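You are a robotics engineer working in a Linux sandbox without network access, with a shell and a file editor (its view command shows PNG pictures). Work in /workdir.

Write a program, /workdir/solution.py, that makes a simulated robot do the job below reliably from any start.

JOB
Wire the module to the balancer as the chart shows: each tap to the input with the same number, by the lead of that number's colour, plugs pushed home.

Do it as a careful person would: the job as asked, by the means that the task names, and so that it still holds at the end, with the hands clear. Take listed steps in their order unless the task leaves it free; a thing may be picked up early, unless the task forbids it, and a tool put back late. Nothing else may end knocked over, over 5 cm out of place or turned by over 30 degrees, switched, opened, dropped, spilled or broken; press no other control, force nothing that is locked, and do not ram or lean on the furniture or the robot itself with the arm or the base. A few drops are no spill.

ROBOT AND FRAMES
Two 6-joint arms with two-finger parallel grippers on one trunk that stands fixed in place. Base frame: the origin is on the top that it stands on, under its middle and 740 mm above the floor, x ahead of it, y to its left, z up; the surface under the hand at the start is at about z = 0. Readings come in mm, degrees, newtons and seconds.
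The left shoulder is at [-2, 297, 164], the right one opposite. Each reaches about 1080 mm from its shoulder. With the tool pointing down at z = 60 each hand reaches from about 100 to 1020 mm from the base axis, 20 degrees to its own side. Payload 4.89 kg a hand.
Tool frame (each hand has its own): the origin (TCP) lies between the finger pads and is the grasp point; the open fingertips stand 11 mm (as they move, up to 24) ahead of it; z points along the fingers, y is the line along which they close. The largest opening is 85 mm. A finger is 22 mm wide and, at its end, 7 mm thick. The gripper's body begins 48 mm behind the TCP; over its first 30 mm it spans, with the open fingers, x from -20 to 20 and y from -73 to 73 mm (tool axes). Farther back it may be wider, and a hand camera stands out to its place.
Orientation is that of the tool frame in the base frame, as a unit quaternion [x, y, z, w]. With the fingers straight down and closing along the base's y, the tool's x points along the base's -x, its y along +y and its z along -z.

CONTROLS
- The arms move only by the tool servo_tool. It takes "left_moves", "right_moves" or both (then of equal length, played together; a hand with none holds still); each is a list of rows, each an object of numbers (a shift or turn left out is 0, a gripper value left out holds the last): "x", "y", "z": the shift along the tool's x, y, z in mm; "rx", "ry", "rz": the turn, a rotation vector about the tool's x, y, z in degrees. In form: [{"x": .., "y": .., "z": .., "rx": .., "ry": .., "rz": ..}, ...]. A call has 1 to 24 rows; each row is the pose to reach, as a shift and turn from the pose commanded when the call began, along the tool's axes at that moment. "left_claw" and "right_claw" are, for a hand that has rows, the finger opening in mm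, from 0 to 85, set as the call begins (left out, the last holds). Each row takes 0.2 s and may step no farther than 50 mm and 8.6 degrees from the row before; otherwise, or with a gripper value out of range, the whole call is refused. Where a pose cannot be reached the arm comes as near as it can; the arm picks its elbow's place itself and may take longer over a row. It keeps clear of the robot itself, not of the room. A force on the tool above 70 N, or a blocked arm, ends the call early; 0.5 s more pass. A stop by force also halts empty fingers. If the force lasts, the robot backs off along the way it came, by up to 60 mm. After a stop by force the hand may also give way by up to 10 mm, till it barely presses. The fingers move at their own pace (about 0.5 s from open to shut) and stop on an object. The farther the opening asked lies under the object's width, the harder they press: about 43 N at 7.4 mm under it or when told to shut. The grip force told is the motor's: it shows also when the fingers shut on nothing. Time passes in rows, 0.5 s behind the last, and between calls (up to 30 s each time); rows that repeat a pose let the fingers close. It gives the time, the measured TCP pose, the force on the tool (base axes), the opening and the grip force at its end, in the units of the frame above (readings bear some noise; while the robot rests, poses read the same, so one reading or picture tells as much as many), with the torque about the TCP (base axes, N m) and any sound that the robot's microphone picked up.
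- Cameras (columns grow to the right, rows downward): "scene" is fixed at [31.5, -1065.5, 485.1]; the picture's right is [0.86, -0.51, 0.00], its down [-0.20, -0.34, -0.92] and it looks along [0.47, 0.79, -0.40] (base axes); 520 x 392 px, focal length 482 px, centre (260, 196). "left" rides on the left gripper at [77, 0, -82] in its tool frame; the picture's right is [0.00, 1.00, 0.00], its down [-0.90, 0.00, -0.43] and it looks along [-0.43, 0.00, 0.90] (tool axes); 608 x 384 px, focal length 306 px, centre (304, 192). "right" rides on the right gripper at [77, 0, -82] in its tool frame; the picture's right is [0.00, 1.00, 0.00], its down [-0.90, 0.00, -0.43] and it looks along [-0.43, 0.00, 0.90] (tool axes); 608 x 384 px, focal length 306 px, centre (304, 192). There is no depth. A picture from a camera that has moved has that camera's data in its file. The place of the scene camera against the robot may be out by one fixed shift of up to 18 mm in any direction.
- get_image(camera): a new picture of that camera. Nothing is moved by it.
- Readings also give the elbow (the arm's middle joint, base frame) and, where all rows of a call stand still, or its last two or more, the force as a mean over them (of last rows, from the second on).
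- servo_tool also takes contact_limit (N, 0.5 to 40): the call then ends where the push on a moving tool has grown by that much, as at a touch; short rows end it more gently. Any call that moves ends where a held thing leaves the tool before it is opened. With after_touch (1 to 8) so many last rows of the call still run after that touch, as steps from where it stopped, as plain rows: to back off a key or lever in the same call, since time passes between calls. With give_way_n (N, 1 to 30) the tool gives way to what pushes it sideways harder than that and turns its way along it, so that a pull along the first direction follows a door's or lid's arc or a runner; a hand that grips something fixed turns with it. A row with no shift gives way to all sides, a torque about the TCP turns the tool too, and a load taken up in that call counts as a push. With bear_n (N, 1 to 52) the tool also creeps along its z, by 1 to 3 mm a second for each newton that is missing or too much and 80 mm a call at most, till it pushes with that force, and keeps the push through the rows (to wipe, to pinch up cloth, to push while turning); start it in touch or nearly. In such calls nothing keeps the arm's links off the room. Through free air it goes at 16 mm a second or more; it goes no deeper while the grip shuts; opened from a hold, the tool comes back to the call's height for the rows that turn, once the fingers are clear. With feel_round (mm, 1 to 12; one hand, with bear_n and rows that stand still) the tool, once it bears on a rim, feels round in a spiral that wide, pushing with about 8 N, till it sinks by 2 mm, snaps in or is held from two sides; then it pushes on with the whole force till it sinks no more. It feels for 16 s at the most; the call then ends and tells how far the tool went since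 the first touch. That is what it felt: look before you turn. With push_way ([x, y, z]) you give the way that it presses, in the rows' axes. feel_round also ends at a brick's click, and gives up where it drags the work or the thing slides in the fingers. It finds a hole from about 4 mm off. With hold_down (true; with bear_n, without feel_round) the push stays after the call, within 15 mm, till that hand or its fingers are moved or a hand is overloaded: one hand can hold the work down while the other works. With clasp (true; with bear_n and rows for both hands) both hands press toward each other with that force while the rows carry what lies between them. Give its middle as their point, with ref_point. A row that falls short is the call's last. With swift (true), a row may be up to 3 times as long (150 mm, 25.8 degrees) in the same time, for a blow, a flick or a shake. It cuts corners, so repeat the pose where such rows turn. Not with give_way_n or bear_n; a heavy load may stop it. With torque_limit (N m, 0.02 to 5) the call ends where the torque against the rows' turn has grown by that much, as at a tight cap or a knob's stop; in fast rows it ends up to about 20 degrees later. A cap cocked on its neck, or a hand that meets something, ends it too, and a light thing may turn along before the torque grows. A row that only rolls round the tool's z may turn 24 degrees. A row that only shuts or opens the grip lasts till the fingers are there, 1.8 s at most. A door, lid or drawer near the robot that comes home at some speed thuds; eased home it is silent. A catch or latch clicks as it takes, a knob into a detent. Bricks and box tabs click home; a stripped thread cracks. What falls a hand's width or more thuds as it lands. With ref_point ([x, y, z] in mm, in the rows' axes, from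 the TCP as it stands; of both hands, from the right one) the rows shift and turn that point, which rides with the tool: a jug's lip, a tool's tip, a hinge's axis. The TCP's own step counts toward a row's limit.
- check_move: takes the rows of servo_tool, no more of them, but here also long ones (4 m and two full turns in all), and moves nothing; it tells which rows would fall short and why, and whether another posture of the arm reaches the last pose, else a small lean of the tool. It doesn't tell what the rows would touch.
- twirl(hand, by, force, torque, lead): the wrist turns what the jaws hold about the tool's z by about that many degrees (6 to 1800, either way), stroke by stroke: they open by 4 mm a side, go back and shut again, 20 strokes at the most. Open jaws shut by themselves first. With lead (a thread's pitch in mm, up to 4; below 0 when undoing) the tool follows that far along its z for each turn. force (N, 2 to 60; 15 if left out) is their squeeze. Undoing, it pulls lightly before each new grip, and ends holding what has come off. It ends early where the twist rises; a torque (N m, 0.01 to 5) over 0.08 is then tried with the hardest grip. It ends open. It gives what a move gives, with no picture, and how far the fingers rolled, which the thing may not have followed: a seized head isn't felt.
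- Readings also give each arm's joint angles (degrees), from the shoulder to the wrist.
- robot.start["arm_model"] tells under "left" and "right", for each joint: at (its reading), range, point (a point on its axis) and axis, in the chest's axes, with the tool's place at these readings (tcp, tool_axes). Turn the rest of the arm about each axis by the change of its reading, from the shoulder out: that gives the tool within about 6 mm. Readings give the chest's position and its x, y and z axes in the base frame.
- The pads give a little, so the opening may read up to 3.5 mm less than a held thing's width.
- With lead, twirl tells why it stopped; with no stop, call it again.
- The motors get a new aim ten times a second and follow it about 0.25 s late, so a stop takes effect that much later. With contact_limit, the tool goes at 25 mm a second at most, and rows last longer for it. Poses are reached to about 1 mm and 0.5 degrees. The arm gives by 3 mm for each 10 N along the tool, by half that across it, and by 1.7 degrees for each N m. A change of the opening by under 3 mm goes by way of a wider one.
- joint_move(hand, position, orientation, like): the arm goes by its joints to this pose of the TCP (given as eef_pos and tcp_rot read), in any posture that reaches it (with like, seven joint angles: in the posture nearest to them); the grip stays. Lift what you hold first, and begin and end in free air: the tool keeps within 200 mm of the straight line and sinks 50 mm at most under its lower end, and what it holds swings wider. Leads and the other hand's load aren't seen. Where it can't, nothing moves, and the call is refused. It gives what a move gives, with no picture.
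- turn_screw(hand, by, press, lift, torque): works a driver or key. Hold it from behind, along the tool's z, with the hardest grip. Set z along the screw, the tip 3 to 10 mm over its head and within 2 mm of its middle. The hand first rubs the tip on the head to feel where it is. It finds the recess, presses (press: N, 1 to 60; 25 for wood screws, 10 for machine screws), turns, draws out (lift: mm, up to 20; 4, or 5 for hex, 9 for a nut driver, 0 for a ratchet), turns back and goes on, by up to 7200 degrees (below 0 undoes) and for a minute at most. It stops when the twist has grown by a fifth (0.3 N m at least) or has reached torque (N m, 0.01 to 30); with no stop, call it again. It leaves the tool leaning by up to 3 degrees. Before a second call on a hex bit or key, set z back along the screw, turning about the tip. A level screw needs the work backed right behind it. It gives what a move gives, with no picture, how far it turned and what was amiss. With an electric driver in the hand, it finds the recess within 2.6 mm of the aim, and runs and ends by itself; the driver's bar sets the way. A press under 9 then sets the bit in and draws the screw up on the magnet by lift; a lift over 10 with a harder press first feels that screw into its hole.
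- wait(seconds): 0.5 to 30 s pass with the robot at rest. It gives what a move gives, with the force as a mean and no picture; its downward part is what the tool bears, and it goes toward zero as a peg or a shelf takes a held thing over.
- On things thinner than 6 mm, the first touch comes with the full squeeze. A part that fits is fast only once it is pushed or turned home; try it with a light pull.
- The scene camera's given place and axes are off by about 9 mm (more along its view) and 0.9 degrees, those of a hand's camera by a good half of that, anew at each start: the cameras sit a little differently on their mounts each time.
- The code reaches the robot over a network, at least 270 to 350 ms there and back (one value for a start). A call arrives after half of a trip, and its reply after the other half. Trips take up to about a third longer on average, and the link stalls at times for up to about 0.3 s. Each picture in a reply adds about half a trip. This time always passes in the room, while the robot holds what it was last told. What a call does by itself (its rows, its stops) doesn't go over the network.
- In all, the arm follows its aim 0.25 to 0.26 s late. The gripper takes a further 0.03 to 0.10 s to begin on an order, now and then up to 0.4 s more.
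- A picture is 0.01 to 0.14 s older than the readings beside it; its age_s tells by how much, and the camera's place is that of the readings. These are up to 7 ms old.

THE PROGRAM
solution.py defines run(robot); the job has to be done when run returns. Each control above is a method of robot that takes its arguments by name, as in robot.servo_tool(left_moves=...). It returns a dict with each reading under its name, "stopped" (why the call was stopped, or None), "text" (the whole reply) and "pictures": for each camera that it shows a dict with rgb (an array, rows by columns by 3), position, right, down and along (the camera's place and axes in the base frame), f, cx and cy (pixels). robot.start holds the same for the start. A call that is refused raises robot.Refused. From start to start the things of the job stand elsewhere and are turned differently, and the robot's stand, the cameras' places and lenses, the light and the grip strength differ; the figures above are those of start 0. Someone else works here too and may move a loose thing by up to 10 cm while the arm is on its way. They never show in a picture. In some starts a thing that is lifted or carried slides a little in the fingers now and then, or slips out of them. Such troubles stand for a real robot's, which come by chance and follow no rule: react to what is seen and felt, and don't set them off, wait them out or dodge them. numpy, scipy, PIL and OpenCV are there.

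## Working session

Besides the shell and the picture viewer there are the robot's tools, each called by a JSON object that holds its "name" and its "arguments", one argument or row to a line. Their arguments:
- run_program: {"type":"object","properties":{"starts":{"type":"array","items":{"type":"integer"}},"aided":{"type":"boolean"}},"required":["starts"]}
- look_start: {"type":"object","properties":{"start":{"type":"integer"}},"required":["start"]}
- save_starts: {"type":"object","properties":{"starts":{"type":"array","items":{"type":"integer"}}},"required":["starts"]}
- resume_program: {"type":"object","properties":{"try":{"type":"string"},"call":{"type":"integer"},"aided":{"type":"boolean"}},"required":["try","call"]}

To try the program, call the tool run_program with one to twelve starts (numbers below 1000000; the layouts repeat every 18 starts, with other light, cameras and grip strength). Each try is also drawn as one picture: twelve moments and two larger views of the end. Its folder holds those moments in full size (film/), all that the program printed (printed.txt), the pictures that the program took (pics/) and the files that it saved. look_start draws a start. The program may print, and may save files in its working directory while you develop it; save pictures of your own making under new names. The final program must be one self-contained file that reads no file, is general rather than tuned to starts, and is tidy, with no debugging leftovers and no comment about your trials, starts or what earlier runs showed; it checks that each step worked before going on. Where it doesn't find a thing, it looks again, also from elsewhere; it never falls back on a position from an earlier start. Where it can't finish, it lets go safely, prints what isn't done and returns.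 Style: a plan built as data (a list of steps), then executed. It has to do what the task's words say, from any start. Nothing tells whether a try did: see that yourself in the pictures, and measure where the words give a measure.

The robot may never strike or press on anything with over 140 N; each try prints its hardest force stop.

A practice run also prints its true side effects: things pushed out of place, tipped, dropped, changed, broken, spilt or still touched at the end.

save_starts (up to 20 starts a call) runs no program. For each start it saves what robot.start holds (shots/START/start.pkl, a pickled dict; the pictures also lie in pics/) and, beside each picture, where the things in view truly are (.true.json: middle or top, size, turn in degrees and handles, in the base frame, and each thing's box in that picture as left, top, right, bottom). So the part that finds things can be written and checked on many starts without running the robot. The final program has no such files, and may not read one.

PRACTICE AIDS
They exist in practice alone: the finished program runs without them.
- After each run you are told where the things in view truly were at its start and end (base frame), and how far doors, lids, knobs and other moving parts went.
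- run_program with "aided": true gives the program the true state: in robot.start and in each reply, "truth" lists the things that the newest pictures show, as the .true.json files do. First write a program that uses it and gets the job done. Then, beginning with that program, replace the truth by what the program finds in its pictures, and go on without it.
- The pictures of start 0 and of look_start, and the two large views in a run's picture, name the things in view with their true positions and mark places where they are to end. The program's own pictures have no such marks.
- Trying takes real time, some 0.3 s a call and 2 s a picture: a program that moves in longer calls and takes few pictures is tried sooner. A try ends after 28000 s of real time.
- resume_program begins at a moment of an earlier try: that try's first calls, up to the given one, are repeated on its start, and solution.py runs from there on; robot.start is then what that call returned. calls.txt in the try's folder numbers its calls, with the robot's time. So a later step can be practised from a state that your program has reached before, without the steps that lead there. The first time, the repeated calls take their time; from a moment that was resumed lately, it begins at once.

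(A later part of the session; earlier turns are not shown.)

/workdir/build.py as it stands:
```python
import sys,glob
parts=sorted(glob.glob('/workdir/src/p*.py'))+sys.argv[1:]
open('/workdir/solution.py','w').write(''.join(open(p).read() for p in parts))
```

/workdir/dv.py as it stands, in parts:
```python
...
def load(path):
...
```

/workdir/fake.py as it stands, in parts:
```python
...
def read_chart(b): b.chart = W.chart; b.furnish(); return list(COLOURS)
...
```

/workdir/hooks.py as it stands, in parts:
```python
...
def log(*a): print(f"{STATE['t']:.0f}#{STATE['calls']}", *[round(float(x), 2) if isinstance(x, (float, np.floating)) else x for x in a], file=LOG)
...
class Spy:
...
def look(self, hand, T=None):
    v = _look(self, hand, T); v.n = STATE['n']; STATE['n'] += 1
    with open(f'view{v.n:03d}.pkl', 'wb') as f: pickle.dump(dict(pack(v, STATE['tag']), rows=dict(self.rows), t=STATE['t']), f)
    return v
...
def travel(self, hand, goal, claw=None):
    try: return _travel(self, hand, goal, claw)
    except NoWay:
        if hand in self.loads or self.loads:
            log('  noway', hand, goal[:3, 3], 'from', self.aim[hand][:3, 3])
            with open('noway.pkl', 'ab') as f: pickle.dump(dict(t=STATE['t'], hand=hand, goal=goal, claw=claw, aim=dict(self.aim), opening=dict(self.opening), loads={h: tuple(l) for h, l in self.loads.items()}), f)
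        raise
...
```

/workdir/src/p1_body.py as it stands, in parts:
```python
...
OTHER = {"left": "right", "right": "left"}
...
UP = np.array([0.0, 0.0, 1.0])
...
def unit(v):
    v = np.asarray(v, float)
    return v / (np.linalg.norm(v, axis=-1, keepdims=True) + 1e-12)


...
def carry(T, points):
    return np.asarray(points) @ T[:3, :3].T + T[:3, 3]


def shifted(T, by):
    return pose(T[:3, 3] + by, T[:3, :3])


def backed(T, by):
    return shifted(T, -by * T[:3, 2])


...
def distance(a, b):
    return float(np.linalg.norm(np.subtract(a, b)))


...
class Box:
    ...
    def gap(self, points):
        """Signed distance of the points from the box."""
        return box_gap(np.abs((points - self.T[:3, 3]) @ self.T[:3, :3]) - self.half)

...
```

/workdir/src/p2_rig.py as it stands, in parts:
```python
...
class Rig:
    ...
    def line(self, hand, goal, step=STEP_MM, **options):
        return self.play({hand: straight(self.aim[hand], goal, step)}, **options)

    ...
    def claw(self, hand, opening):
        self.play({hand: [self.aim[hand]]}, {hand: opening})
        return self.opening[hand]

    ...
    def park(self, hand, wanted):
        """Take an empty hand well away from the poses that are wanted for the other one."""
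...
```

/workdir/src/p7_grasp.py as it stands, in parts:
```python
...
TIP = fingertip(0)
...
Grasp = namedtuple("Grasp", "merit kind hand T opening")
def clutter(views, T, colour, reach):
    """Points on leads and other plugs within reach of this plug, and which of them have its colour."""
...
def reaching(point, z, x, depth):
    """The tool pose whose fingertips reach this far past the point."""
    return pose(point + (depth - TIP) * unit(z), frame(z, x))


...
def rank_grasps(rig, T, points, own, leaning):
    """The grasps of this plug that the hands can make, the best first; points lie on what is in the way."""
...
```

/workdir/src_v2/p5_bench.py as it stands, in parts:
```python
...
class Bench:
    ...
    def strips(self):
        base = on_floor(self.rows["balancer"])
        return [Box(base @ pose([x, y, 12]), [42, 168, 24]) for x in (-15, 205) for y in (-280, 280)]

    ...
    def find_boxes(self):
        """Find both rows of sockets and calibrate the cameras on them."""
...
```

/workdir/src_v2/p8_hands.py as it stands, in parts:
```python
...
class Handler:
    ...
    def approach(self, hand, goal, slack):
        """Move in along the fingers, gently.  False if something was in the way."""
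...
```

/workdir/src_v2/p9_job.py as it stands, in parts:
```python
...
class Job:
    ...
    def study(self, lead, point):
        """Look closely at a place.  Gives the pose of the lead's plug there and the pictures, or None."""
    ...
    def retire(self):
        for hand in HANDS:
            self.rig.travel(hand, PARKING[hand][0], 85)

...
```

View /workdir/v/a.png

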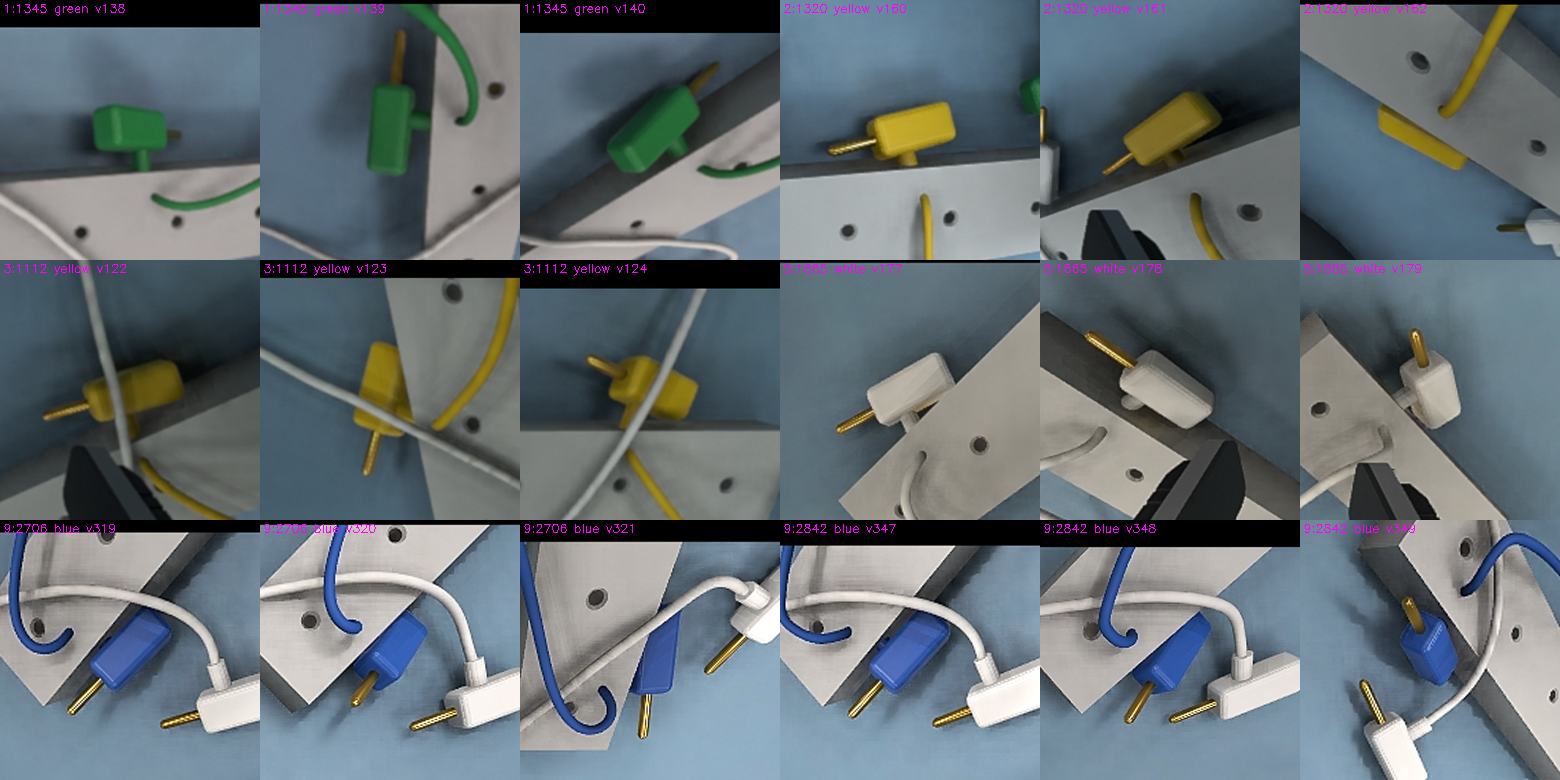

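```bash
cd /workdir && cat > e5.py <<'EOF'

import os, re
KNOWN = {1:[('green',(393,-326,17))], 2:[('yellow',(228,-470,10))], 3:[('white',(449,-328,10)),('yellow',(225,-250,12))], 5:[('white',(177,-262,12))], 8:[('black',(515,317,20))], 9:[('blue',(509,-425,13))], 12:[('green',(447,-1,15))]}
def run(robot):
    robot=Spy(robot); job=Job(robot); rig,bench,H=job.rig,job.bench,job.handler
    log(os.getcwd()); m=re.search(r'start_?(\d+)',os.getcwd()); start=int(m[1]) if m else None
    job.find_boxes(); job.read_chart()
    if start is None:
        import glob
        def key(s):
            d=pickle.load(open(f'/workdir/runs/015_start{s}/bench.pkl','rb'))['rows']; return distance(d['balancer'][:2],bench.rows['balancer'][:2])+distance(d['module'][:2],bench.rows['module'][:2])
        start=min(KNOWN,key=key)+18*(int(abs(robot.start['left_eef_pos'][0])*10)%3); log('guessed',start)
    order=[['up','out','ends','pin'],['out','ends','pin','up'],['ends','pin','up','out']][start//18%3]
    for colour,p in KNOWN[start%18]:
        lead=[l for l in job.leads if l.colour==colour][0]; p=np.array(p,float)
        for way in order+[None]:
          try:
            found=job.study(lead,p)
            if found is None: log('GONE'); break
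            T,views=found
            if distance(T[:3,3],p)>14: log('MOVED',T[:3,3]-p); break
            if way is None: break
            strip=min(bench.strips(),key=lambda s:s.gap(T[:3,3])); out=np.array([np.sign(T[0,3]-strip.T[0,3]),0,0.])
            log('WAY',way,'gap',strip.gap(T[:3,3]))
            kind={'up':'lead','out':'lead','pin':'pin','ends':'body'}[way]
            if way=='ends':
                y=unit(T[:3,2]*[1,1,0]); c=carry(T,[0,0,9])+out*max(13.5-strip.gap(carry(T,[0,0,9])),0); c[2]=2.5
                ends=carry(T,[[0,0,34],[0,0,-16]]); c[2]=max(2.5,ends[:,2].min()-9)
                G=[Grasp(0,'body','right' if c[1]<100 else 'left',reaching(c,-UP,s*np.cross(y,UP),0),64) for s in (1,-1)]
                G=[g for g in G if rig.gap(g.hand,[g.T,backed(g.T,50)],64,-3).min()>0]
            else: G=[g for g in rank_grasps(rig,T,*clutter(views,T,colour,60),True) if g.kind==kind]
            if not G: log('no grasp'); continue
            g=G[0]; h=g.hand; log('grasp',g.merit,carry(g.T,[0,0,TIP]),'z',g.T[:3,2])
            rig.park(OTHER[h],[g.T,backed(g.T,48)]); rig.travel(h,backed(g.T,48),g.opening)
            log('approach',H.approach(h,g.T,6),'width',rig.claw(h,0)); bench.look(h)
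            d={'up':UP,'out':unit(out+0.15*UP),'pin':unit(UP+0.3*out),'ends':unit(UP+0.5*out)}[way]; rec=[]; f0=rig.force[h]
            for k in range(26):
                if rig.opening[h]<0.6: break
                rig.line(h,shifted(rig.aim[h],3*d)); F=rig.force[h]-f0; rec.append(f"{np.linalg.norm(F):.0f}/{rig.opening[h]:.1f}")
                if np.linalg.norm(F)>50 or rig.stopped: break
            log('pull',' '.join(rec),'moved',rig.at[h][:3,3]-g.T[:3,3]); bench.look(h)
            rig.claw(h,max(g.opening,25)); rig.line(h,backed(rig.aim[h],50))
          except Trouble as t: log('TROUBLE',t)
    job.retire()
EOF
python3 build.py hooks.py e5.py
```

```text
(no output)
```

{"name": "run_program", "arguments": {
  "starts": [1,19,37,2,20,38,5,23,41,9,27,45]
}}

```text
start 1: the program ran to its end; ended at 194 s after 126 calls; force stops 0; side effects: none; picture: runs/016_start1/film.png
truly, at the start (base frame, mm): black lead middle [288.0, 301.0, 16.0]; black plug middle [430.0, 251.0, 31.0], turned 90.0 degrees; black plug middle [164.0, 235.0, 7.0], turned 8.0 degrees; brown lead middle [287.0, 331.0, 15.0]; brown plug middle [430.0, 293.0, 31.0], turned 90.0 degrees; red lead middle [269.0, 188.0, 10.0]; red plug middle [356.0, 199.0, 7.0], turned 41.0 degrees; red plug middle [151.0, 150.0, 7.0], turned -149.0 degrees; orange lead middle [298.0, 238.0, 12.0]; orange plug middle [430.0, 209.0, 31.0], turned 90.0 degrees; orange plug middle [185.0, 183.0, 31.0], turned 57.0 degrees; yellow lead middle [377.0, -319.0, 19.0]; yellow plug middle [501.0, -306.0, 7.0], turned 117.0 degrees; yellow plug middle [210.0, -309.0, 31.0], turned 90.0 degrees; green lead middle [318.0, -304.0, 11.0]; green plug middle [397.0, -316.0, 12.0], turned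 -63.0 degrees
truly, at the end (base frame, mm): black lead middle [288.0, 301.0, 16.0]; black plug middle [430.0, 251.0, 31.0], turned 90.0 degrees; black plug middle [164.0, 235.0, 7.0], turned 8.0 degrees; brown lead middle [287.0, 331.0, 15.0]; brown plug middle [430.0, 293.0, 31.0], turned 90.0 degrees; brown plug middle [150.0, 283.0, 8.0], turned 55.0 degrees; red lead middle [269.0, 188.0, 10.0]; red plug middle [356.0, 199.0, 7.0], turned 41.0 degrees; red plug middle [151.0, 150.0, 7.0], turned -149.0 degrees; orange lead middle [298.0, 238.0, 12.0]; orange plug middle [430.0, 209.0, 31.0], turned 90.0 degrees; orange plug middle [185.0, 183.0, 31.0], turned 57.0 degrees; yellow lead middle [380.0, -317.0, 20.0]; yellow plug middle [502.0, -306.0, 7.0], turned -123.0 degrees; yellow plug middle [210.0, -309.0, 31.0], turned 87.0 degrees; green lead middle [314.0, -309.0, 15.0]

start 19: the program ran to its end; ended at 172 s after 122 calls; force stops 0; side effects: none; picture: runs/016_start19/film.png
truly, at the start (base frame, mm): black lead middle [288.0, 301.0, 16.0]; black plug middle [430.0, 251.0, 31.0], turned 90.0 degrees; brown lead middle [287.0, 331.0, 15.0]; brown plug middle [430.0, 293.0, 31.0], turned 90.0 degrees; red lead middle [269.0, 188.0, 10.0]; red plug middle [356.0, 199.0, 7.0], turned 41.0 degrees; orange lead middle [298.0, 238.0, 12.0]; orange plug middle [430.0, 209.0, 31.0], turned 90.0 degrees; yellow lead middle [377.0, -319.0, 19.0]; yellow plug middle [501.0, -306.0, 7.0], turned 117.0 degrees; yellow plug middle [210.0, -309.0, 31.0], turned 90.0 degrees; green lead middle [318.0, -304.0, 11.0]; green plug middle [397.0, -316.0, 12.0], turned -63.0 degrees; green plug middle [293.0, -188.0, 7.0], turned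 81.0 degrees; blue lead middle [335.0, -439.0, 7.0]; blue plug middle [477.0, -441.0, 11.0], turned 114.0 degrees
truly, at the end (base frame, mm): black lead middle [288.0, 301.0, 16.0]; black plug middle [430.0, 251.0, 31.0], turned 90.0 degrees; black plug middle [164.0, 235.0, 7.0], turned 8.0 degrees; brown lead middle [287.0, 331.0, 15.0]; brown plug middle [430.0, 293.0, 31.0], turned 90.0 degrees; brown plug middle [150.0, 283.0, 8.0], turned 55.0 degrees; red lead middle [269.0, 188.0, 10.0]; red plug middle [356.0, 199.0, 7.0], turned 41.0 degrees; red plug middle [151.0, 150.0, 7.0], turned -149.0 degrees; orange lead middle [298.0, 238.0, 12.0]; orange plug middle [430.0, 209.0, 31.0], turned 90.0 degrees; orange plug middle [185.0, 183.0, 31.0], turned 57.0 degrees; yellow lead middle [381.0, -313.0, 20.0]; yellow plug middle [503.0, -304.0, 7.0], turned -136.0 degrees; yellow plug middle [210.0, -309.0, 31.0], turned 90.0 degrees; green lead middle [316.0, -307.0, 14.0]

start 37: the program ran to its end; ended at 138 s after 92 calls; force stops 0; side effects: none; picture: runs/016_start37/film.png
truly, at the start (base frame, mm): black lead middle [288.0, 301.0, 16.0]; black plug middle [430.0, 251.0, 31.0], turned 90.0 degrees; black plug middle [164.0, 235.0, 7.0], turned 8.0 degrees; brown lead middle [287.0, 331.0, 15.0]; brown plug middle [430.0, 293.0, 31.0], turned 90.0 degrees; brown plug middle [150.0, 283.0, 8.0], turned 55.0 degrees; red lead middle [269.0, 188.0, 10.0]; red plug middle [356.0, 199.0, 7.0], turned 41.0 degrees; red plug middle [151.0, 150.0, 7.0], turned -149.0 degrees; orange lead middle [298.0, 238.0, 12.0]; orange plug middle [430.0, 209.0, 31.0], turned 90.0 degrees; orange plug middle [185.0, 183.0, 31.0],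 turned 57.0 degrees; yellow lead middle [377.0, -319.0, 19.0]; yellow plug middle [501.0, -306.0, 7.0], turned 117.0 degrees; yellow plug middle [210.0, -309.0, 31.0], turned 90.0 degrees; green lead middle [318.0, -304.0, 11.0]
truly, at the end (base frame, mm): black lead middle [288.0, 301.0, 16.0]; black plug middle [430.0, 251.0, 31.0], turned 90.0 degrees; brown lead middle [287.0, 331.0, 15.0]; brown plug middle [430.0, 293.0, 31.0], turned 90.0 degrees; red lead middle [269.0, 188.0, 10.0]; red plug middle [356.0, 199.0, 7.0], turned 41.0 degrees; orange lead middle [298.0, 238.0, 12.0]; orange plug middle [430.0, 209.0, 31.0], turned 90.0 degrees; yellow lead middle [377.0, -319.0, 19.0]; yellow plug middle [501.0, -306.0, 7.0], turned 136.0 degrees; yellow plug middle [210.0, -309.0, 31.0], turned 90.0 degrees; green lead middle [313.0, -305.0, 13.0]; green plug middle [395.0, -319.0, 12.0], turned -66.0 degrees; green plug middle [293.0, -188.0, 7.0], turned 75.0 degrees; blue lead middle [335.0, -439.0, 7.0]; blue plug middle [477.0, -441.0, 11.0], turned 114.0 degrees

start 2: the program ran to its end; ended at 205 s after 134 calls; force stops 0; side effects: none; picture: runs/016_start2/film.png
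truly, at the start (base frame, mm): black lead middle [402.0, 141.0, 15.0]; black plug middle [530.0, 90.0, 7.0], turned 61.0 degrees; black plug middle [236.0, 93.0, 31.0], turned 129.0 degrees; brown lead middle [255.0, 162.0, 5.0]; brown plug middle [373.0, 85.0, 10.0], turned 92.0 degrees; brown plug middle [103.0, 160.0, 7.0], turned -22.0 degrees; red lead middle [407.0, 64.0, 13.0]; red plug middle [538.0, -7.0, 8.0], turned 161.0 degrees; red plug middle [303.0, 39.0, 7.0], turned 160.0 degrees; orange lead middle [314.0, 104.0, 19.0]; orange plug middle [480.0, 59.0, 31.0], turned 90.0 degrees; orange plug middle [215.0, 50.0, 12.0], turned -87.0 degrees; yellow lead middle [413.0, -466.0, 24.0]; yellow plug middle [543.0, -459.0, 7.0], turned 5.0 degrees; green lead middle [275.0, -349.0, 42.0]; blue lead middle [329.0, -660.0, 5.0]
truly, at the end (base frame, mm): black lead middle [402.0, 141.0, 15.0]; black plug middle [530.0, 90.0, 7.0], turned 61.0 degrees; black plug middle [236.0, 93.0, 31.0], turned 129.0 degrees; brown lead middle [255.0, 162.0, 5.0]; brown plug middle [373.0, 85.0, 10.0], turned 92.0 degrees; brown plug middle [103.0, 160.0, 7.0], turned -22.0 degrees; red lead middle [407.0, 64.0, 13.0]; red plug middle [538.0, -7.0, 8.0], turned 161.0 degrees; red plug middle [303.0, 39.0, 7.0], turned 160.0 degrees; orange lead middle [314.0, 104.0, 19.0]; orange plug middle [480.0, 59.0, 31.0], turned 90.0 degrees; orange plug middle [215.0, 50.0, 12.0], turned -87.0 degrees; yellow lead middle [391.0, -468.0, 26.0]; yellow plug middle [515.0, -457.0, 7.0], turned -176.0 degrees; green lead middle [275.0, -349.0, 42.0]; green plug middle [326.0, -285.0, 8.0], turned -173.0 degrees

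start 20: the program ran to its end; ended at 155 s after 97 calls; force stops 0; side effects: none; picture: runs/016_start20/film.png
truly, at the start (base frame, mm): black lead middle [402.0, 141.0, 15.0]; black plug middle [530.0, 90.0, 7.0], turned 61.0 degrees; black plug middle [236.0, 93.0, 31.0], turned 129.0 degrees; brown lead middle [255.0, 162.0, 5.0]; brown plug middle [373.0, 85.0, 10.0], turned 92.0 degrees; red lead middle [407.0, 64.0, 13.0]; red plug middle [538.0, -7.0, 8.0], turned 161.0 degrees; red plug middle [303.0, 39.0, 7.0], turned 160.0 degrees; orange lead middle [314.0, 104.0, 19.0]; orange plug middle [480.0, 59.0, 31.0], turned 90.0 degrees; orange plug middle [215.0, 50.0, 12.0], turned -87.0 degrees; yellow lead middle [413.0, -466.0, 24.0]; yellow plug middle [543.0, -459.0, 7.0], turned 5.0 degrees; yellow plug middle [229.0, -480.0, 11.0], turned -5.0 degrees; green lead middle [275.0, -349.0, 42.0]; green plug middle [326.0, -285.0, 8.0], turned -173.0 degrees
truly, at the end (base frame, mm): black lead middle [402.0, 141.0, 15.0]; black plug middle [530.0, 90.0, 7.0], turned 61.0 degrees; black plug middle [236.0, 93.0, 31.0], turned 129.0 degrees; brown lead middle [255.0, 162.0, 5.0]; brown plug middle [373.0, 85.0, 10.0], turned 92.0 degrees; red lead middle [407.0, 64.0, 13.0]; red plug middle [538.0, -7.0, 8.0], turned 161.0 degrees; red plug middle [303.0, 39.0, 7.0], turned 160.0 degrees; orange lead middle [314.0, 104.0, 19.0]; orange plug middle [480.0, 59.0, 31.0], turned 90.0 degrees; orange plug middle [215.0, 50.0, 12.0], turned -87.0 degrees; yellow lead middle [402.0, -467.0, 25.0]; yellow plug middle [527.0, -458.0, 7.0], turned 179.0 degrees; yellow plug middle [230.0, -480.0, 12.0], turned 35.0 degrees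; green lead middle [275.0, -349.0, 42.0]; green plug middle [326.0, -285.0, 8.0], turned -173.0 degrees

start 38: the program ran to its end; ended at 203 s after 137 calls; force stops 0; side effects: none; picture: runs/016_start38/film.png
truly, at the start (base frame, mm): black lead middle [402.0, 141.0, 15.0]; black plug middle [530.0, 90.0, 7.0], turned 61.0 degrees; black plug middle [236.0, 93.0, 31.0], turned 129.0 degrees; brown lead middle [255.0, 162.0, 5.0]; brown plug middle [373.0, 85.0, 10.0], turned 92.0 degrees; red lead middle [407.0, 64.0, 13.0]; red plug middle [538.0, -7.0, 8.0], turned 161.0 degrees; red plug middle [303.0, 39.0, 7.0], turned 160.0 degrees; orange lead middle [314.0, 104.0, 19.0]; orange plug middle [480.0, 59.0, 31.0], turned 90.0 degrees; yellow lead middle [413.0, -466.0, 24.0]; yellow plug middle [543.0, -459.0, 7.0], turned 5.0 degrees; yellow plug middle [229.0, -480.0, 11.0], turned -5.0 degrees; green lead middle [275.0, -349.0, 42.0]; green plug middle [326.0, -285.0, 8.0], turned -173.0 degrees; green plug middle [208.0, -393.0, 8.0], turned 23.0 degrees
truly, at the end (base frame, mm): black lead middle [402.0, 141.0, 15.0]; black plug middle [530.0, 90.0, 7.0], turned 61.0 degrees; black plug middle [236.0, 93.0, 31.0], turned 129.0 degrees; brown lead middle [255.0, 162.0, 5.0]; brown plug middle [373.0, 85.0, 10.0], turned 92.0 degrees; red lead middle [407.0, 64.0, 13.0]; red plug middle [538.0, -7.0, 8.0], turned 161.0 degrees; red plug middle [303.0, 39.0, 7.0], turned 160.0 degrees; orange lead middle [314.0, 104.0, 19.0]; orange plug middle [480.0, 59.0, 31.0], turned 90.0 degrees; orange plug middle [215.0, 50.0, 12.0], turned -87.0 degrees; yellow lead middle [391.0, -468.0, 25.0]; yellow plug middle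 [516.0, -457.0, 7.0], turned -179.0 degrees; yellow plug middle [230.0, -480.0, 12.0], turned 59.0 degrees; green lead middle [275.0, -349.0, 42.0]; green plug middle [326.0, -285.0, 8.0], turned -173.0 degrees

start 5: the program ran to its end; ended at 203 s after 95 calls; force stops 0; side effects: none; picture: runs/016_start5/film.png
truly, at the start (base frame, mm): black lead middle [320.0, 410.0, 12.0]; black plug middle [430.0, 351.0, 31.0], turned 90.0 degrees; black plug middle [210.0, 351.0, 31.0], turned 90.0 degrees; brown lead middle [383.0, 424.0, 10.0]; brown plug middle [490.0, 370.0, 7.0], turned -149.0 degrees; brown plug middle [210.0, 393.0, 31.0], turned 90.0 degrees; red lead middle [367.0, 302.0, 18.0]; red plug middle [359.0, 233.0, 8.0], turned -35.0 degrees; red plug middle [263.0, 280.0, 7.0], turned 25.0 degrees; orange lead middle [370.0, 322.0, 18.0]; orange plug middle [504.0, 297.0, 7.0], turned -111.0 degrees; orange plug middle [210.0, 309.0, 31.0], turned 90.0 degrees; yellow lead middle [271.0, -248.0, 21.0]; yellow plug middle [430.0, -209.0, 31.0], turned 90.0 degrees; yellow plug middle [131.0, -208.0, 7.0], turned -20.0 degrees; green lead middle [272.0, -205.0, 20.0]
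truly, at the end (base frame, mm): black lead middle [320.0, 410.0, 12.0]; black plug middle [430.0, 351.0, 31.0], turned 90.0 degrees; black plug middle [210.0, 351.0, 31.0], turned 90.0 degrees; brown lead middle [383.0, 424.0, 10.0]; brown plug middle [490.0, 370.0, 7.0], turned -149.0 degrees; brown plug middle [210.0, 393.0, 31.0], turned 90.0 degrees; red lead middle [367.0, 302.0, 18.0]; red plug middle [359.0, 233.0, 8.0], turned -35.0 degrees; red plug middle [263.0, 280.0, 7.0], turned 25.0 degrees; orange lead middle [370.0, 322.0, 18.0]; orange plug middle [504.0, 297.0, 7.0], turned -111.0 degrees; orange plug middle [210.0, 309.0, 31.0], turned 90.0 degrees; yellow lead middle [271.0, -248.0, 21.0]; yellow plug middle [430.0, -209.0, 31.0], turned 90.0 degrees; yellow plug middle [131.0, -208.0, 7.0], turned -20.0 degrees; green lead middle [272.0, -205.0, 20.0]

start 23: the program ran to its end; ended at 228 s after 133 calls; force stops 0; side effects: none; picture: runs/016_start23/film.png
truly, at the start (base frame, mm): black lead middle [320.0, 410.0, 12.0]; black plug middle [430.0, 351.0, 31.0], turned 90.0 degrees; black plug middle [210.0, 351.0, 31.0], turned 90.0 degrees; brown lead middle [383.0, 424.0, 10.0]; brown plug middle [490.0, 371.0, 7.0], turned -149.0 degrees; brown plug middle [210.0, 393.0, 31.0], turned 90.0 degrees; red lead middle [367.0, 302.0, 18.0]; red plug middle [359.0, 233.0, 8.0], turned -35.0 degrees; red plug middle [263.0, 280.0, 7.0], turned 25.0 degrees; orange lead middle [370.0, 322.0, 18.0]; orange plug middle [504.0, 297.0, 7.0], turned -111.0 degrees; orange plug middle [210.0, 309.0, 31.0], turned 90.0 degrees; yellow lead middle [271.0, -248.0, 21.0]; yellow plug middle [430.0, -209.0, 31.0], turned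 90.0 degrees; yellow plug middle [131.0, -208.0, 7.0], turned -20.0 degrees; green lead middle [272.0, -205.0, 20.0]
truly, at the end (base frame, mm): black lead middle [320.0, 410.0, 12.0]; black plug middle [430.0, 351.0, 31.0], turned 90.0 degrees; black plug middle [210.0, 351.0, 31.0], turned 90.0 degrees; brown lead middle [383.0, 424.0, 10.0]; brown plug middle [490.0, 371.0, 7.0], turned -149.0 degrees; brown plug middle [210.0, 393.0, 31.0], turned 90.0 degrees; red lead middle [367.0, 302.0, 18.0]; red plug middle [359.0, 233.0, 8.0], turned -35.0 degrees; red plug middle [263.0, 280.0, 7.0], turned 25.0 degrees; orange lead middle [370.0, 322.0, 18.0]; orange plug middle [504.0, 297.0, 7.0], turned -111.0 degrees; orange plug middle [210.0, 309.0, 31.0], turned 90.0 degrees; yellow lead middle [271.0, -248.0, 21.0]; yellow plug middle [430.0, -209.0, 31.0], turned 90.0 degrees; yellow plug middle [131.0, -208.0, 7.0], turned -20.0 degrees; green lead middle [272.0, -205.0, 20.0]

start 41: the program ran to its end; ended at 193 s after 116 calls; force stops 1, the hardest at 84 N; side effects: none; picture: runs/016_start41/film.png
truly, at the start (base frame, mm): black plug middle [430.0, 351.0, 31.0], turned 90.0 degrees; brown lead middle [383.0, 424.0, 10.0]; brown plug middle [490.0, 370.0, 7.0], turned -149.0 degrees; red lead middle [367.0, 302.0, 18.0]; red plug middle [359.0, 233.0, 8.0], turned -35.0 degrees; red plug middle [263.0, 280.0, 7.0], turned 25.0 degrees; orange lead middle [370.0, 322.0, 18.0]; orange plug middle [504.0, 297.0, 7.0], turned -111.0 degrees; orange plug middle [210.0, 309.0, 31.0], turned 90.0 degrees; yellow lead middle [271.0, -248.0, 21.0]; yellow plug middle [430.0, -209.0, 31.0], turned 90.0 degrees; yellow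 plug middle [131.0, -208.0, 7.0], turned -20.0 degrees; green lead middle [272.0, -205.0, 20.0]; green plug middle [430.0, -167.0, 31.0], turned 90.0 degrees; green plug middle [154.0, -163.0, 7.0], turned -65.0 degrees; blue lead middle [375.0, -303.0, 21.0]
truly, at the end (base frame, mm): red lead middle [367.0, 302.0, 18.0]; red plug middle [359.0, 233.0, 8.0], turned -35.0 degrees; red plug middle [263.0, 280.0, 7.0], turned 25.0 degrees; yellow lead middle [271.0, -248.0, 21.0]; yellow plug middle [430.0, -209.0, 31.0], turned 90.0 degrees; yellow plug middle [131.0, -208.0, 7.0], turned -20.0 degrees; green lead middle [272.0, -205.0, 20.0]; green plug middle [430.0, -167.0, 31.0], turned 90.0 degrees; green plug middle [154.0, -163.0, 7.0], turned -65.0 degrees; blue lead middle [374.0, -303.0, 18.0]; blue plug middle [490.0, -253.0, 7.0], turned -25.0 degrees; blue plug middle [240.0, -378.0, 7.0], turned -74.0 degrees; white lead middle [280.0, -292.0, 24.0]; white plug middle [430.0, -251.0, 31.0], turned 67.0 degrees; white plug middle [175.0, -270.0, 14.0], turned -70.0 degrees

start 9: the program ran to its end; ended at 135 s after 98 calls; force stops 1, the hardest at 70 N; side effects: tap lead blue is still touched; picture: runs/016_start9/film.png
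truly, at the start (base frame, mm): black lead middle [336.0, 245.0, 16.0]; black plug middle [480.0, 201.0, 31.0], turned 90.0 degrees; black plug middle [191.0, 181.0, 8.0], turned 30.0 degrees; brown lead middle [247.0, 227.0, 16.0]; brown plug middle [363.0, 125.0, 10.0], turned 128.0 degrees; brown plug middle [116.0, 279.0, 7.0], turned -80.0 degrees; red lead middle [359.0, 116.0, 24.0]; red plug middle [523.0, 122.0, 8.0], turned 126.0 degrees; orange lead middle [370.0, 218.0, 12.0]; orange plug middle [480.0, 159.0, 31.0], turned 90.0 degrees; orange plug middle [260.0, 159.0, 31.0], turned 90.0 degrees; yellow lead middle [370.0, -418.0, 12.0]; yellow plug middle [480.0, -359.0, 31.0], turned 90.0 degrees; yellow plug middle [260.0, -359.0, 31.0], turned 90.0 degrees; green lead middle [416.0, -284.0, 18.0]; green plug middle [568.0, -338.0, 7.0], turned 108.0 degrees
truly, at the end (base frame, mm): black lead middle [336.0, 245.0, 16.0]; black plug middle [480.0, 201.0, 31.0], turned 90.0 degrees; black plug middle [191.0, 181.0, 8.0], turned 30.0 degrees; brown lead middle [247.0, 227.0, 16.0]; brown plug middle [363.0, 125.0, 10.0], turned 128.0 degrees; brown plug middle [116.0, 279.0, 7.0], turned -80.0 degrees; red lead middle [359.0, 116.0, 24.0]; red plug middle [523.0, 122.0, 8.0], turned 126.0 degrees; orange lead middle [370.0, 218.0, 12.0]; orange plug middle [480.0, 159.0, 31.0], turned 90.0 degrees; orange plug middle [260.0, 159.0, 31.0], turned 90.0 degrees; yellow lead middle [371.0, -417.0, 12.0]; yellow plug middle [480.0, -359.0, 31.0], turned 86.0 degrees; yellow plug middle [260.0, -359.0, 31.0], turned 90.0 degrees; green lead middle [416.0, -284.0, 18.0]; green plug middle [568.0, -338.0, 7.0], turned 108.0 degrees

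start 27: the program ran to its end; ended at 153 s after 114 calls; force stops 1, the hardest at 70 N; side effects: none; picture: runs/016_start27/film.png
truly, at the start (base frame, mm): black lead middle [336.0, 245.0, 16.0]; black plug middle [480.0, 201.0, 31.0], turned 90.0 degrees; brown lead middle [247.0, 227.0, 16.0]; brown plug middle [363.0, 125.0, 10.0], turned 128.0 degrees; red lead middle [359.0, 116.0, 24.0]; red plug middle [523.0, 122.0, 8.0], turned 126.0 degrees; orange lead middle [370.0, 218.0, 12.0]; orange plug middle [480.0, 159.0, 31.0], turned 90.0 degrees; orange plug middle [260.0, 159.0, 31.0], turned 90.0 degrees; yellow lead middle [370.0, -418.0, 12.0]; yellow plug middle [480.0, -359.0, 31.0], turned 90.0 degrees; yellow plug middle [260.0, -359.0, 31.0], turned 90.0 degrees; green lead middle [416.0, -284.0, 18.0]; green plug middle [568.0, -338.0, 7.0], turned 108.0 degrees; green plug middle [316.0, -262.0, 7.0], turned -39.0 degrees; blue lead middle [407.0, -490.0, 15.0]
truly, at the end (base frame, mm): black lead middle [336.0, 245.0, 16.0]; black plug middle [480.0, 201.0, 31.0], turned 90.0 degrees; black plug middle [191.0, 181.0, 8.0], turned 30.0 degrees; brown lead middle [247.0, 227.0, 16.0]; brown plug middle [363.0, 125.0, 10.0], turned 128.0 degrees; red lead middle [359.0, 116.0, 24.0]; red plug middle [523.0, 122.0, 8.0], turned 126.0 degrees; orange lead middle [370.0, 218.0, 12.0]; orange plug middle [480.0, 159.0, 31.0], turned 90.0 degrees; orange plug middle [260.0, 159.0, 31.0], turned 90.0 degrees; yellow lead middle [370.0, -419.0, 12.0]; yellow plug middle [480.0, -359.0, 31.0], turned 92.0 degrees; yellow plug middle [260.0, -359.0, 31.0], turned 90.0 degrees; green lead middle [416.0, -284.0, 18.0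]; green plug middle [568.0, -338.0, 7.0], turned 108.0 degrees; green plug middle [316.0, -262.0, 7.0], turned -39.0 degrees

start 45: the program ran to its end; ended at 135 s after 93 calls; force stops 0; side effects: none; picture: runs/016_start45/film.png
truly, at the start (base frame, mm): black lead middle [336.0, 245.0, 16.0]; black plug middle [480.0, 201.0, 31.0], turned 90.0 degrees; black plug middle [191.0, 181.0, 8.0], turned 30.0 degrees; brown lead middle [247.0, 227.0, 16.0]; brown plug middle [363.0, 125.0, 10.0], turned 128.0 degrees; red lead middle [359.0, 116.0, 24.0]; red plug middle [523.0, 122.0, 8.0], turned 126.0 degrees; red plug middle [238.0, 67.0, 10.0], turned -149.0 degrees; orange lead middle [370.0, 218.0, 12.0]; orange plug middle [480.0, 159.0, 31.0], turned 90.0 degrees; yellow lead middle [370.0, -418.0, 12.0]; green lead middle [416.0, -284.0, 18.0]; green plug middle [568.0, -338.0, 7.0], turned 108.0 degrees; blue lead middle [407.0, -490.0, 15.0]; white lead middle [405.0, -445.0, 18.0]; white plug middle [548.0, -414.0, 8.0], turned 155.0 degrees
truly, at the end (base frame, mm): black lead middle [336.0, 245.0, 16.0]; black plug middle [480.0, 201.0, 31.0], turned 90.0 degrees; black plug middle [191.0, 181.0, 8.0], turned 30.0 degrees; brown lead middle [247.0, 227.0, 16.0]; brown plug middle [363.0, 125.0, 10.0], turned 128.0 degrees; red lead middle [359.0, 116.0, 24.0]; red plug middle [523.0, 122.0, 8.0], turned 126.0 degrees; red plug middle [238.0, 67.0, 10.0], turned -149.0 degrees; orange lead middle [370.0, 218.0, 12.0]; orange plug middle [480.0, 159.0, 31.0], turned 90.0 degrees; yellow lead middle [368.0, -421.0, 12.0]; yellow plug middle [480.0, -359.0, 31.0], turned 98.0 degrees; green lead middle [416.0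, -284.0, 18.0]; green plug middle [568.0, -338.0, 7.0], turned 108.0 degrees; green plug middle [316.0, -262.0, 7.0], turned -39.0 degrees; blue lead middle [398.0, -497.0, 16.0]
```

```bash
cd /workdir; head -1 runs/016_start1/log.txt; for s in 1 19 37 2 20 38 5 23 41 9 27 45; do echo "== $s"; grep -E "WAY|pull|MOVED|GONE|TROUBLE|no grasp|approach|guessed" runs/016_start$s/log.txt | sed 's/^[0-9]*#[0-9]* //' | cut -c1-260 | tr '\n' '|' | sed 's/|WAY/\nWAY/g'; echo; done
```

```text
0#0 /workdir/runs/016_start1
== 1
WAY up gap 13.56|approach True width 2.0|pull 3/2.0 3/2.0 6/2.0 11/2.0 15/2.0 18/2.0 24/2.0 27/2.0 31/2.0 37/2.0 42/2.0 45/2.0 50/2.0 moved [ 5.2 -6.6 27. ]
WAY out gap 15.3|approach True width 1.8|pull 4/1.8 10/1.8 21/1.8 28/1.8 36/1.8 39/1.8 42/1.8 49/1.8 53/1.8 moved [-14.8  -5.    0.6]
WAY ends gap 15.24|approach False width 2.1|pull 7/2.1 9/2.1 15/2.1 27/2.1 36/2.1 47/2.1 54/2.1 moved [-1.2 -2.5 23.2]
WAY pin gap 14.86|no grasp|
== 19
WAY out gap 13.7|approach True width 2.1|pull 5/2.1 11/2.1 16/2.1 23/2.1 31/2.1 36/2.1 40/2.1 48/2.1 50/2.1 moved [-11.9  -6.    5.2]|   . r [ 371.1 -307.3   47.7] F [-1.6, 0.3, 0.5] w 24.7 right hand out of reach, approached as far as the arm can: row 1 (row 1: the arm can't take that pose from this posture; short by 0.0 mm and 3.0 degrees)
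WAY ends gap 15.27|approach False width 11.0|pull 3/10.1 5/6.3 11/4.0 24/3.3 35/3.4 42/2.9 54/2.4 moved [-3.  -3.7 30.7]
WAY pin gap 14.05|no grasp
WAY up gap 14.06|approach True width 2.6|pull 7/2.6 15/2.6 19/2.6 26/2.6 36/2.6 45/2.6 48/2.6 56/2.6 moved [ 3.6  1.  10.2]|
== 37
WAY ends gap 13.61|no grasp
WAY pin gap 13.52|no grasp
WAY up gap 13.27|approach True width 0.2|pull  moved [1.  0.3 0.1]
WAY out gap 13.46|approach True width 2.3|pull 6/2.3 11/2.3 18/2.3 22/2.3 29/2.3 38/2.8 42/2.8 49/2.8 57/2.8 moved [-10.3  -6.7   4.9]|   . r [ 373.6 -309.2   48.1] F [0.5, 0.0, 0.4] w 25.7 right hand out of reach, approached as far as the arm can: row 1 (row 1: the arm can't take that pose from this posture; short by 0.0 mm and 3.0 degrees)|
== 2
WAY up gap 11.14|approach True width 2.8|pull 3/2.8 5/2.8 8/2.8 13/2.4 17/2.4 21/2.4 28/2.4 31/2.4 38/2.8 36/2.5 44/2.5 46/2.5 46/2.5 52/2.5 moved [-11.8   3.   26.8]
WAY out gap 10.88|approach True width 2.2|   . r [ 264.8 -468.5   63.9] F [0.0, -0.1, 0.8] w 2.2 right hand out of reach, approached as far as the arm can: row 1 (row 1: the arm would meet the robot's body; short by 3.0 mm and 0.0 degrees)|   . r [ 264.8 -468.5   63.9] F [0.0, 0.3, 0.6] w 2.2 right hand out of reach, approached as far as the arm can: row 1 (row 1: the arm would meet the robot's body; short by 4.0 mm and 0.0 degrees)|   . r [ 264.8 -468.5   63.9] F [0.9, 0.3, 1.3] w 2.2 right hand out of reach, approached as far as the arm can: row 1 (row 1: the arm would meet the robot's body; short by 3.0 mm and 0.0 degrees)|   . r [ 264.8 -468.5   63.9] F [0.4, 0.0, 1.1] w 2.2 right hand out of reach, approached as far as the arm can: row 1 (row 1: the arm would meet the robot's body; short by 3.0 mm and 0.0 degrees)|   . r [ 264.8 -468.5   63.9] F [0.4, -0.5, 1.2] w 2.2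 right hand out of reach, approached as far as the arm can: row 1 (row 1: the arm would meet the robot's body; short by 3.0 mm and 0.0 degrees)|   . r [ 264.8 -468.5   63.9] F [0.2, -0.4, 0.8] w 2.2 right hand out of reach, approached as far as the arm can: row 1 (row 1: the arm would meet the robot's body; short by 4.0 mm and 0.0 degrees)|   . r [ 264.8 -468.5   63.9] F [-0.3, 0.7, 0.7] w 2.2 right hand out of reach, approached as far as the arm can: row 1 (row 1: the arm would meet the robot's body; short by 3.0 mm and 0.0 degrees)|   . r [ 264.8 -468.5   63.9] F [0.4, -0.7, 0.5] w 2.2 right hand out of reach, approached as far as the arm can: row 1 (row 1: the arm would meet the robot's body; short by 3.0 mm and 0.0 degrees)|   . r [ 264.8 -468.5   63.9] F [0.1, -0.9, 1.6] w 2.2 right hand out of reach, approached as far as the arm can: row 1 (row 1: the arm would meet the robot's body; short by 4.0 mm and 0.0 degrees)|   . r [ 264.8 -468.5   63.9] F [0.0, -0.5, 0.5] w 2.2 right hand out of reach, approached as far as the arm can: row 1 (row 1: the arm would meet the robot's body; short by 3.0 mm and 0.0 degrees)|   . r [ 264.8 -468.5   63.9] F [1.3, 0.4, 1.0] w 2.2 right hand out of reach, approached as far as the arm can: row 1 (row 1: the arm would meet the robot's body; short by 4.0 mm and 0.0 degrees)|pull 3/2.2 2/2.2 2/2.2 2/2.2 2/2.2 1/2.2 1/2.2 1/2.2 2/2.2 2/2.2 2/2.2 1/2.2 1/2.2 1/2.2 2/2.2 2/2.2 1/2.2 1/2.2 2/2.2 1/2.2 1/2.2 1/2.2 1/2.2 2/2.2 2/2.2 2/2.2 moved [-15.7   2.    2.6]
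WAY ends gap 11.22|no grasp
WAY pin gap 10.53|no grasp|
== 20
WAY out gap 10.86|no grasp|   . r [ 255.6 -538.5   90.9] F [0.1, 0.1, -1.0] w 85.1 right hand out of reach, approached as far as the arm can: row 3 (row 3: the arm would meet the robot's body; short by 5.0 mm and 4.0 degrees)|   . r [ 255.4 -538.6   90.8] F [0.3, -0.1, 0.0] w 85.1 right hand out of reach, approached as far as the arm can: row 1 (row 1: the arm would meet the robot's body; short by 21.0 mm and 17.0 degrees)|   . r [ 255.5 -538.6   90.8] F [0.0, 0.6, -0.2] w 85.1 right hand out of reach, approached as far as the arm can: row 1 (row 1: the arm would meet the robot's body; short by 21.0 mm and 17.0 degrees)
WAY ends gap 10.98|no grasp
WAY pin gap 10.85|no grasp
WAY up gap 10.9|approach True width 2.9|pull 2/2.9 3/2.9 7/2.9 9/2.9 15/2.9 19/2.9 24/2.9 31/2.9 32/2.6 39/2.6 42/2.6 47/2.6 47/2.6 51/2.6 moved [-12.    2.5  26. ]|
== 38
WAY ends gap 11.5|no grasp
WAY pin gap 11.55|no grasp|   . r [ 204.1 -398.   105.4] F [-0.1, -1.2, -0.5] w 85.2 right hand out of reach, approached as far as the arm can: row 4 (row 4: the arm would meet the robot's body; short by 13.0 mm and 5.0 degrees)|   . r [ 204.1 -398.1  105.4] F [1.0, -0.1, -0.8] w 85.2 right hand out of reach, approached as far as the arm can: row 1 (row 1: the arm would meet the robot's body; short by 13.0 mm and 5.0 degrees)|   . r [ 204.1 -398.1  105.4] F [-0.8, -0.3, 0.6] w 85.2 right hand out of reach, approached as far as the arm can: row 1 (row 1: the arm would meet the robot's body; short by 12.0 mm and 5.0 degrees)
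WAY up gap 11.25|approach True width 2.2|pull 1/2.2 1/2.2 4/2.2 8/2.2 10/2.2 13/2.2 17/2.2 22/2.2 26/2.2 32/2.2 37/2.2 42/2.2 48/2.2 55/2.2 moved [-12.9   2.6  24.3]
WAY out gap 11.12|approach True width 2.9|   . r [ 268.6 -472.4   62.5] F [0.8, -0.3, 1.0] w 2.9 right hand out of reach, approached as far as the arm can: row 1 (row 1: the arm would meet the robot's body; short by 3.0 mm and 0.0 degrees)|   . r [ 268.6 -472.4   62.5] F [0.3, 0.4, 2.3] w 2.9 right hand out of reach, approached as far as the arm can: row 1 (row 1: the arm would meet the robot's body; short by 3.0 mm and 0.0 degrees)|   . r [ 268.6 -472.4   62.4] F [-0.2, -0.9, 0.4] w 2.9 right hand out of reach, approached as far as the arm can: row 1 (row 1: the arm would meet the robot's body; short by 4.0 mm and 0.0 degrees)|   . r [ 268.6 -472.5   62.4] F [-0.1, -0.3, 0.6] w 2.9 right hand out of reach, approached as far as the arm can: row 1 (row 1: the arm would meet the robot's body; short by 3.0 mm and 0.0 degrees)|   . r [ 268.6 -472.4   62.4] F [0.5, 0.3, 1.6] w 2.9 right hand out of reach, approached as far as the arm can: row 1 (row 1: the arm would meet the robot's body; short by 3.0 mm and 0.0 degrees)|   . r [ 268.6 -472.4   62.4] F [0.6, -0.8, 0.7] w 2.9 right hand out of reach, approached as far as the arm can: row 1 (row 1: the arm would meet the robot's body; short by 3.0 mm and 0.0 degrees)|   . r [ 268.6 -472.4   62.4] F [0.8, -0.2, 0.5] w 2.9 right hand out of reach, approached as far as the arm can: row 1 (row 1: the arm would meet the robot's body; short by 3.0 mm and 0.0 degrees)|   . r [ 268.6 -472.4   62.4] F [0.4, 0.3, 0.1] w 2.9 right hand out of reach, approached as far as the arm can: row 1 (row 1: the arm would meet the robot's body; short by 3.0 mm and 0.0 degrees)|   . r [ 268.6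 -472.4   62.4] F [0.7, -0.1, 1.4] w 2.9 right hand out of reach, approached as far as the arm can: row 1 (row 1: the arm would meet the robot's body; short by 3.0 mm and 0.0 degrees)|   . r [ 268.6 -472.4   62.4] F [0.3, 0.3, 0.6] w 2.9 right hand out of reach, approached as far as the arm can: row 1 (row 1: the arm would meet the robot's body; short by 3.0 mm and 0.0 degrees)|   . r [ 268.6 -472.4   62.4] F [1.0, -0.3, 1.4] w 2.9 right hand out of reach, approached as far as the arm can: row 1 (row 1: the arm would meet the robot's body; short by 4.0 mm and 0.0 degrees)|   . r [ 268.6 -472.4   62.4] F [0.9, 0.2, 0.5] w 2.9 right hand out of reach, approached as far as the arm can: row 1 (row 1: the arm would meet the robot's body; short by 3.0 mm and 0.0 degrees)|   . r [ 268.6 -472.4   62.4] F [1.1, -0.9, 0.2] w 2.9 right hand out of reach, approached as far as the arm can: row 1 (row 1: the arm would meet the robot's body; short by 3.0 mm and 0.0 degrees)|   . r [ 268.6 -472.4   62.4] F [-0.2, 0.1, 0.4] w 2.9 right hand out of reach, approached as far as the arm can: row 1 (row 1: the arm would meet the robot's body; short by 3.0 mm and 0.0 degrees)|   . r [ 268.6 -472.5   62.4] F [0.3, 0.4, 0.2] w 2.9 right hand out of reach, approached as far as the arm can: row 1 (row 1: the arm would meet the robot's body; short by 3.0 mm and 0.0 degrees)|pull 4/2.9 3/2.9 4/2.9 2/2.9 2/2.9 2/2.9 3/2.9 2/2.9 2/2.9 2/2.9 2/2.9 3/2.9 2/2.9 2/2.9 1/2.9 2/2.9 1/2.9 3/2.9 2/2.9 3/2.9 2/2.9 3/2.9 2/2.9 1/2.9 1/2.9 1/2.9 moved [-11.5  -0.8   1.5]|
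== 5
WAY up gap 11.29|no grasp
WAY out gap 11.21|no grasp
WAY ends gap 11.42|no grasp
WAY pin gap 11.38|no grasp|
== 23
WAY out gap 10.95|no grasp
WAY ends gap 11.15|no grasp
WAY pin gap 11.03|no grasp
WAY up gap 10.95|approach True width 2.3|pull 1/2.3 2/2.3 2/2.3 2/2.3 4/2.3 5/2.3 8/2.3 11/2.3 12/2.3 16/2.3 17/2.3 20/2.3 24/2.3 26/2.3 30/2.3 34/2.7 36/2.7 40/2.7 42/2.7 47/2.7 43/2.3 45/2.3 45/2.3 49/2.3 1/0.0 moved [ 1.8 -0.9 76.7]|
== 41
WAY ends gap 11.55|no grasp
WAY pin gap 11.41|no grasp
WAY up gap 11.43|no grasp
WAY out gap 11.49|approach True width 2.2|   . l [ 164.7 -298.3   51.3] F [40.2, 16.7, -19.4] w 3.3 left hand out of reach, approached as far as the arm can: row 1 (row 1: the arm would meet the other arm; short by 3.0 mm and 0.0 degrees)|   . l [ 164.7 -298.3   51.3] F [40.4, 16.9, -19.1] w 3.3 left hand out of reach, approached as far as the arm can: row 1 (row 1: the arm would meet the other arm; short by 3.0 mm and 0.0 degrees)|pull 1/2.2 1/2.2 1/2.2 2/2.2 1/2.2 1/2.2 2/2.2 1/2.2 2/2.7 3/2.7 3/2.7 3/2.7 4/2.7 7/2.7 10/2.7 15/2.7 18/2.7 23/2.7 27/2.7 34/2.7 37/3.3 42/3.3 49/3.3 48/3.3 48/3.3 48/3.3 moved [-52.4   6.4  -0.1]|   . l [ 160.3 -300.6   68.9] F [9.3, 2.0, -8.7] w 27.1 left hand out of reach, approached as far as the arm can: row 1 (row 1: the arm would meet the other arm; short by 15.0 mm and 0.0 degrees)|
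== 9
WAY up gap 9.29|approach True width 2.9|pull 7/2.9 12/2.9 22/2.9 27/2.9 34/2.9 39/2.9 44/2.5 47/2.5 51/2.5 moved [-4.6  6.4  7.8]
WAY out gap 7.7|approach True width 2.5|pull 3/2.5 4/2.5 9/1.8 11/1.8 17/2.2 24/2.2 30/2.2 35/2.2 34/2.9 39/2.9 44/2.9 50/2.9 55/3.1 moved [22.5  5.9 -6.1]|GONE|
== 27
WAY out gap 9.75|approach True width 2.7|pull 6/3.2 11/3.2 17/3.2 27/3.2 36/3.2 43/3.2 38/3.8 36/3.5 39/3.5 40/3.5 39/3.5 45/4.6 43/3.9 5/3.0 moved [24.5  3.4 -2.9]
WAY ends gap 8.21|approach True width 14.7|pull 8/14.7 10/14.7 13/14.7 16/14.7 19/14.7 22/14.7 24/14.3 29/15.2 28/14.8 28/14.8 33/14.8 35/14.8 37/14.3 41/14.3 6/2.8 4/2.8 5/2.8 6/2.8 6/2.8 5/2.8 5/2.8 4/2.8 5/2.8 5/2.8 4/2.8 5/2.8 moved [37.8  5.2 76.2]|MOVED [-10.5   1.3  25.2]|
== 45
WAY ends gap 9.17|approach True width 49.9|pull 13/35.0 12/35.0 12/35.0 12/35.0 12/35.0 19/35.0 18/35.0 4/27.3 moved [ 9.7 -0.4 22.7]
WAY pin gap 7.03|approach True width 4.0|pull 4/4.0 6/4.0 8/4.0 9/4.0 3/0.0 moved [ 5.   0.6 14.7]|MOVED [ -1.4 -14.    0.2]|
```

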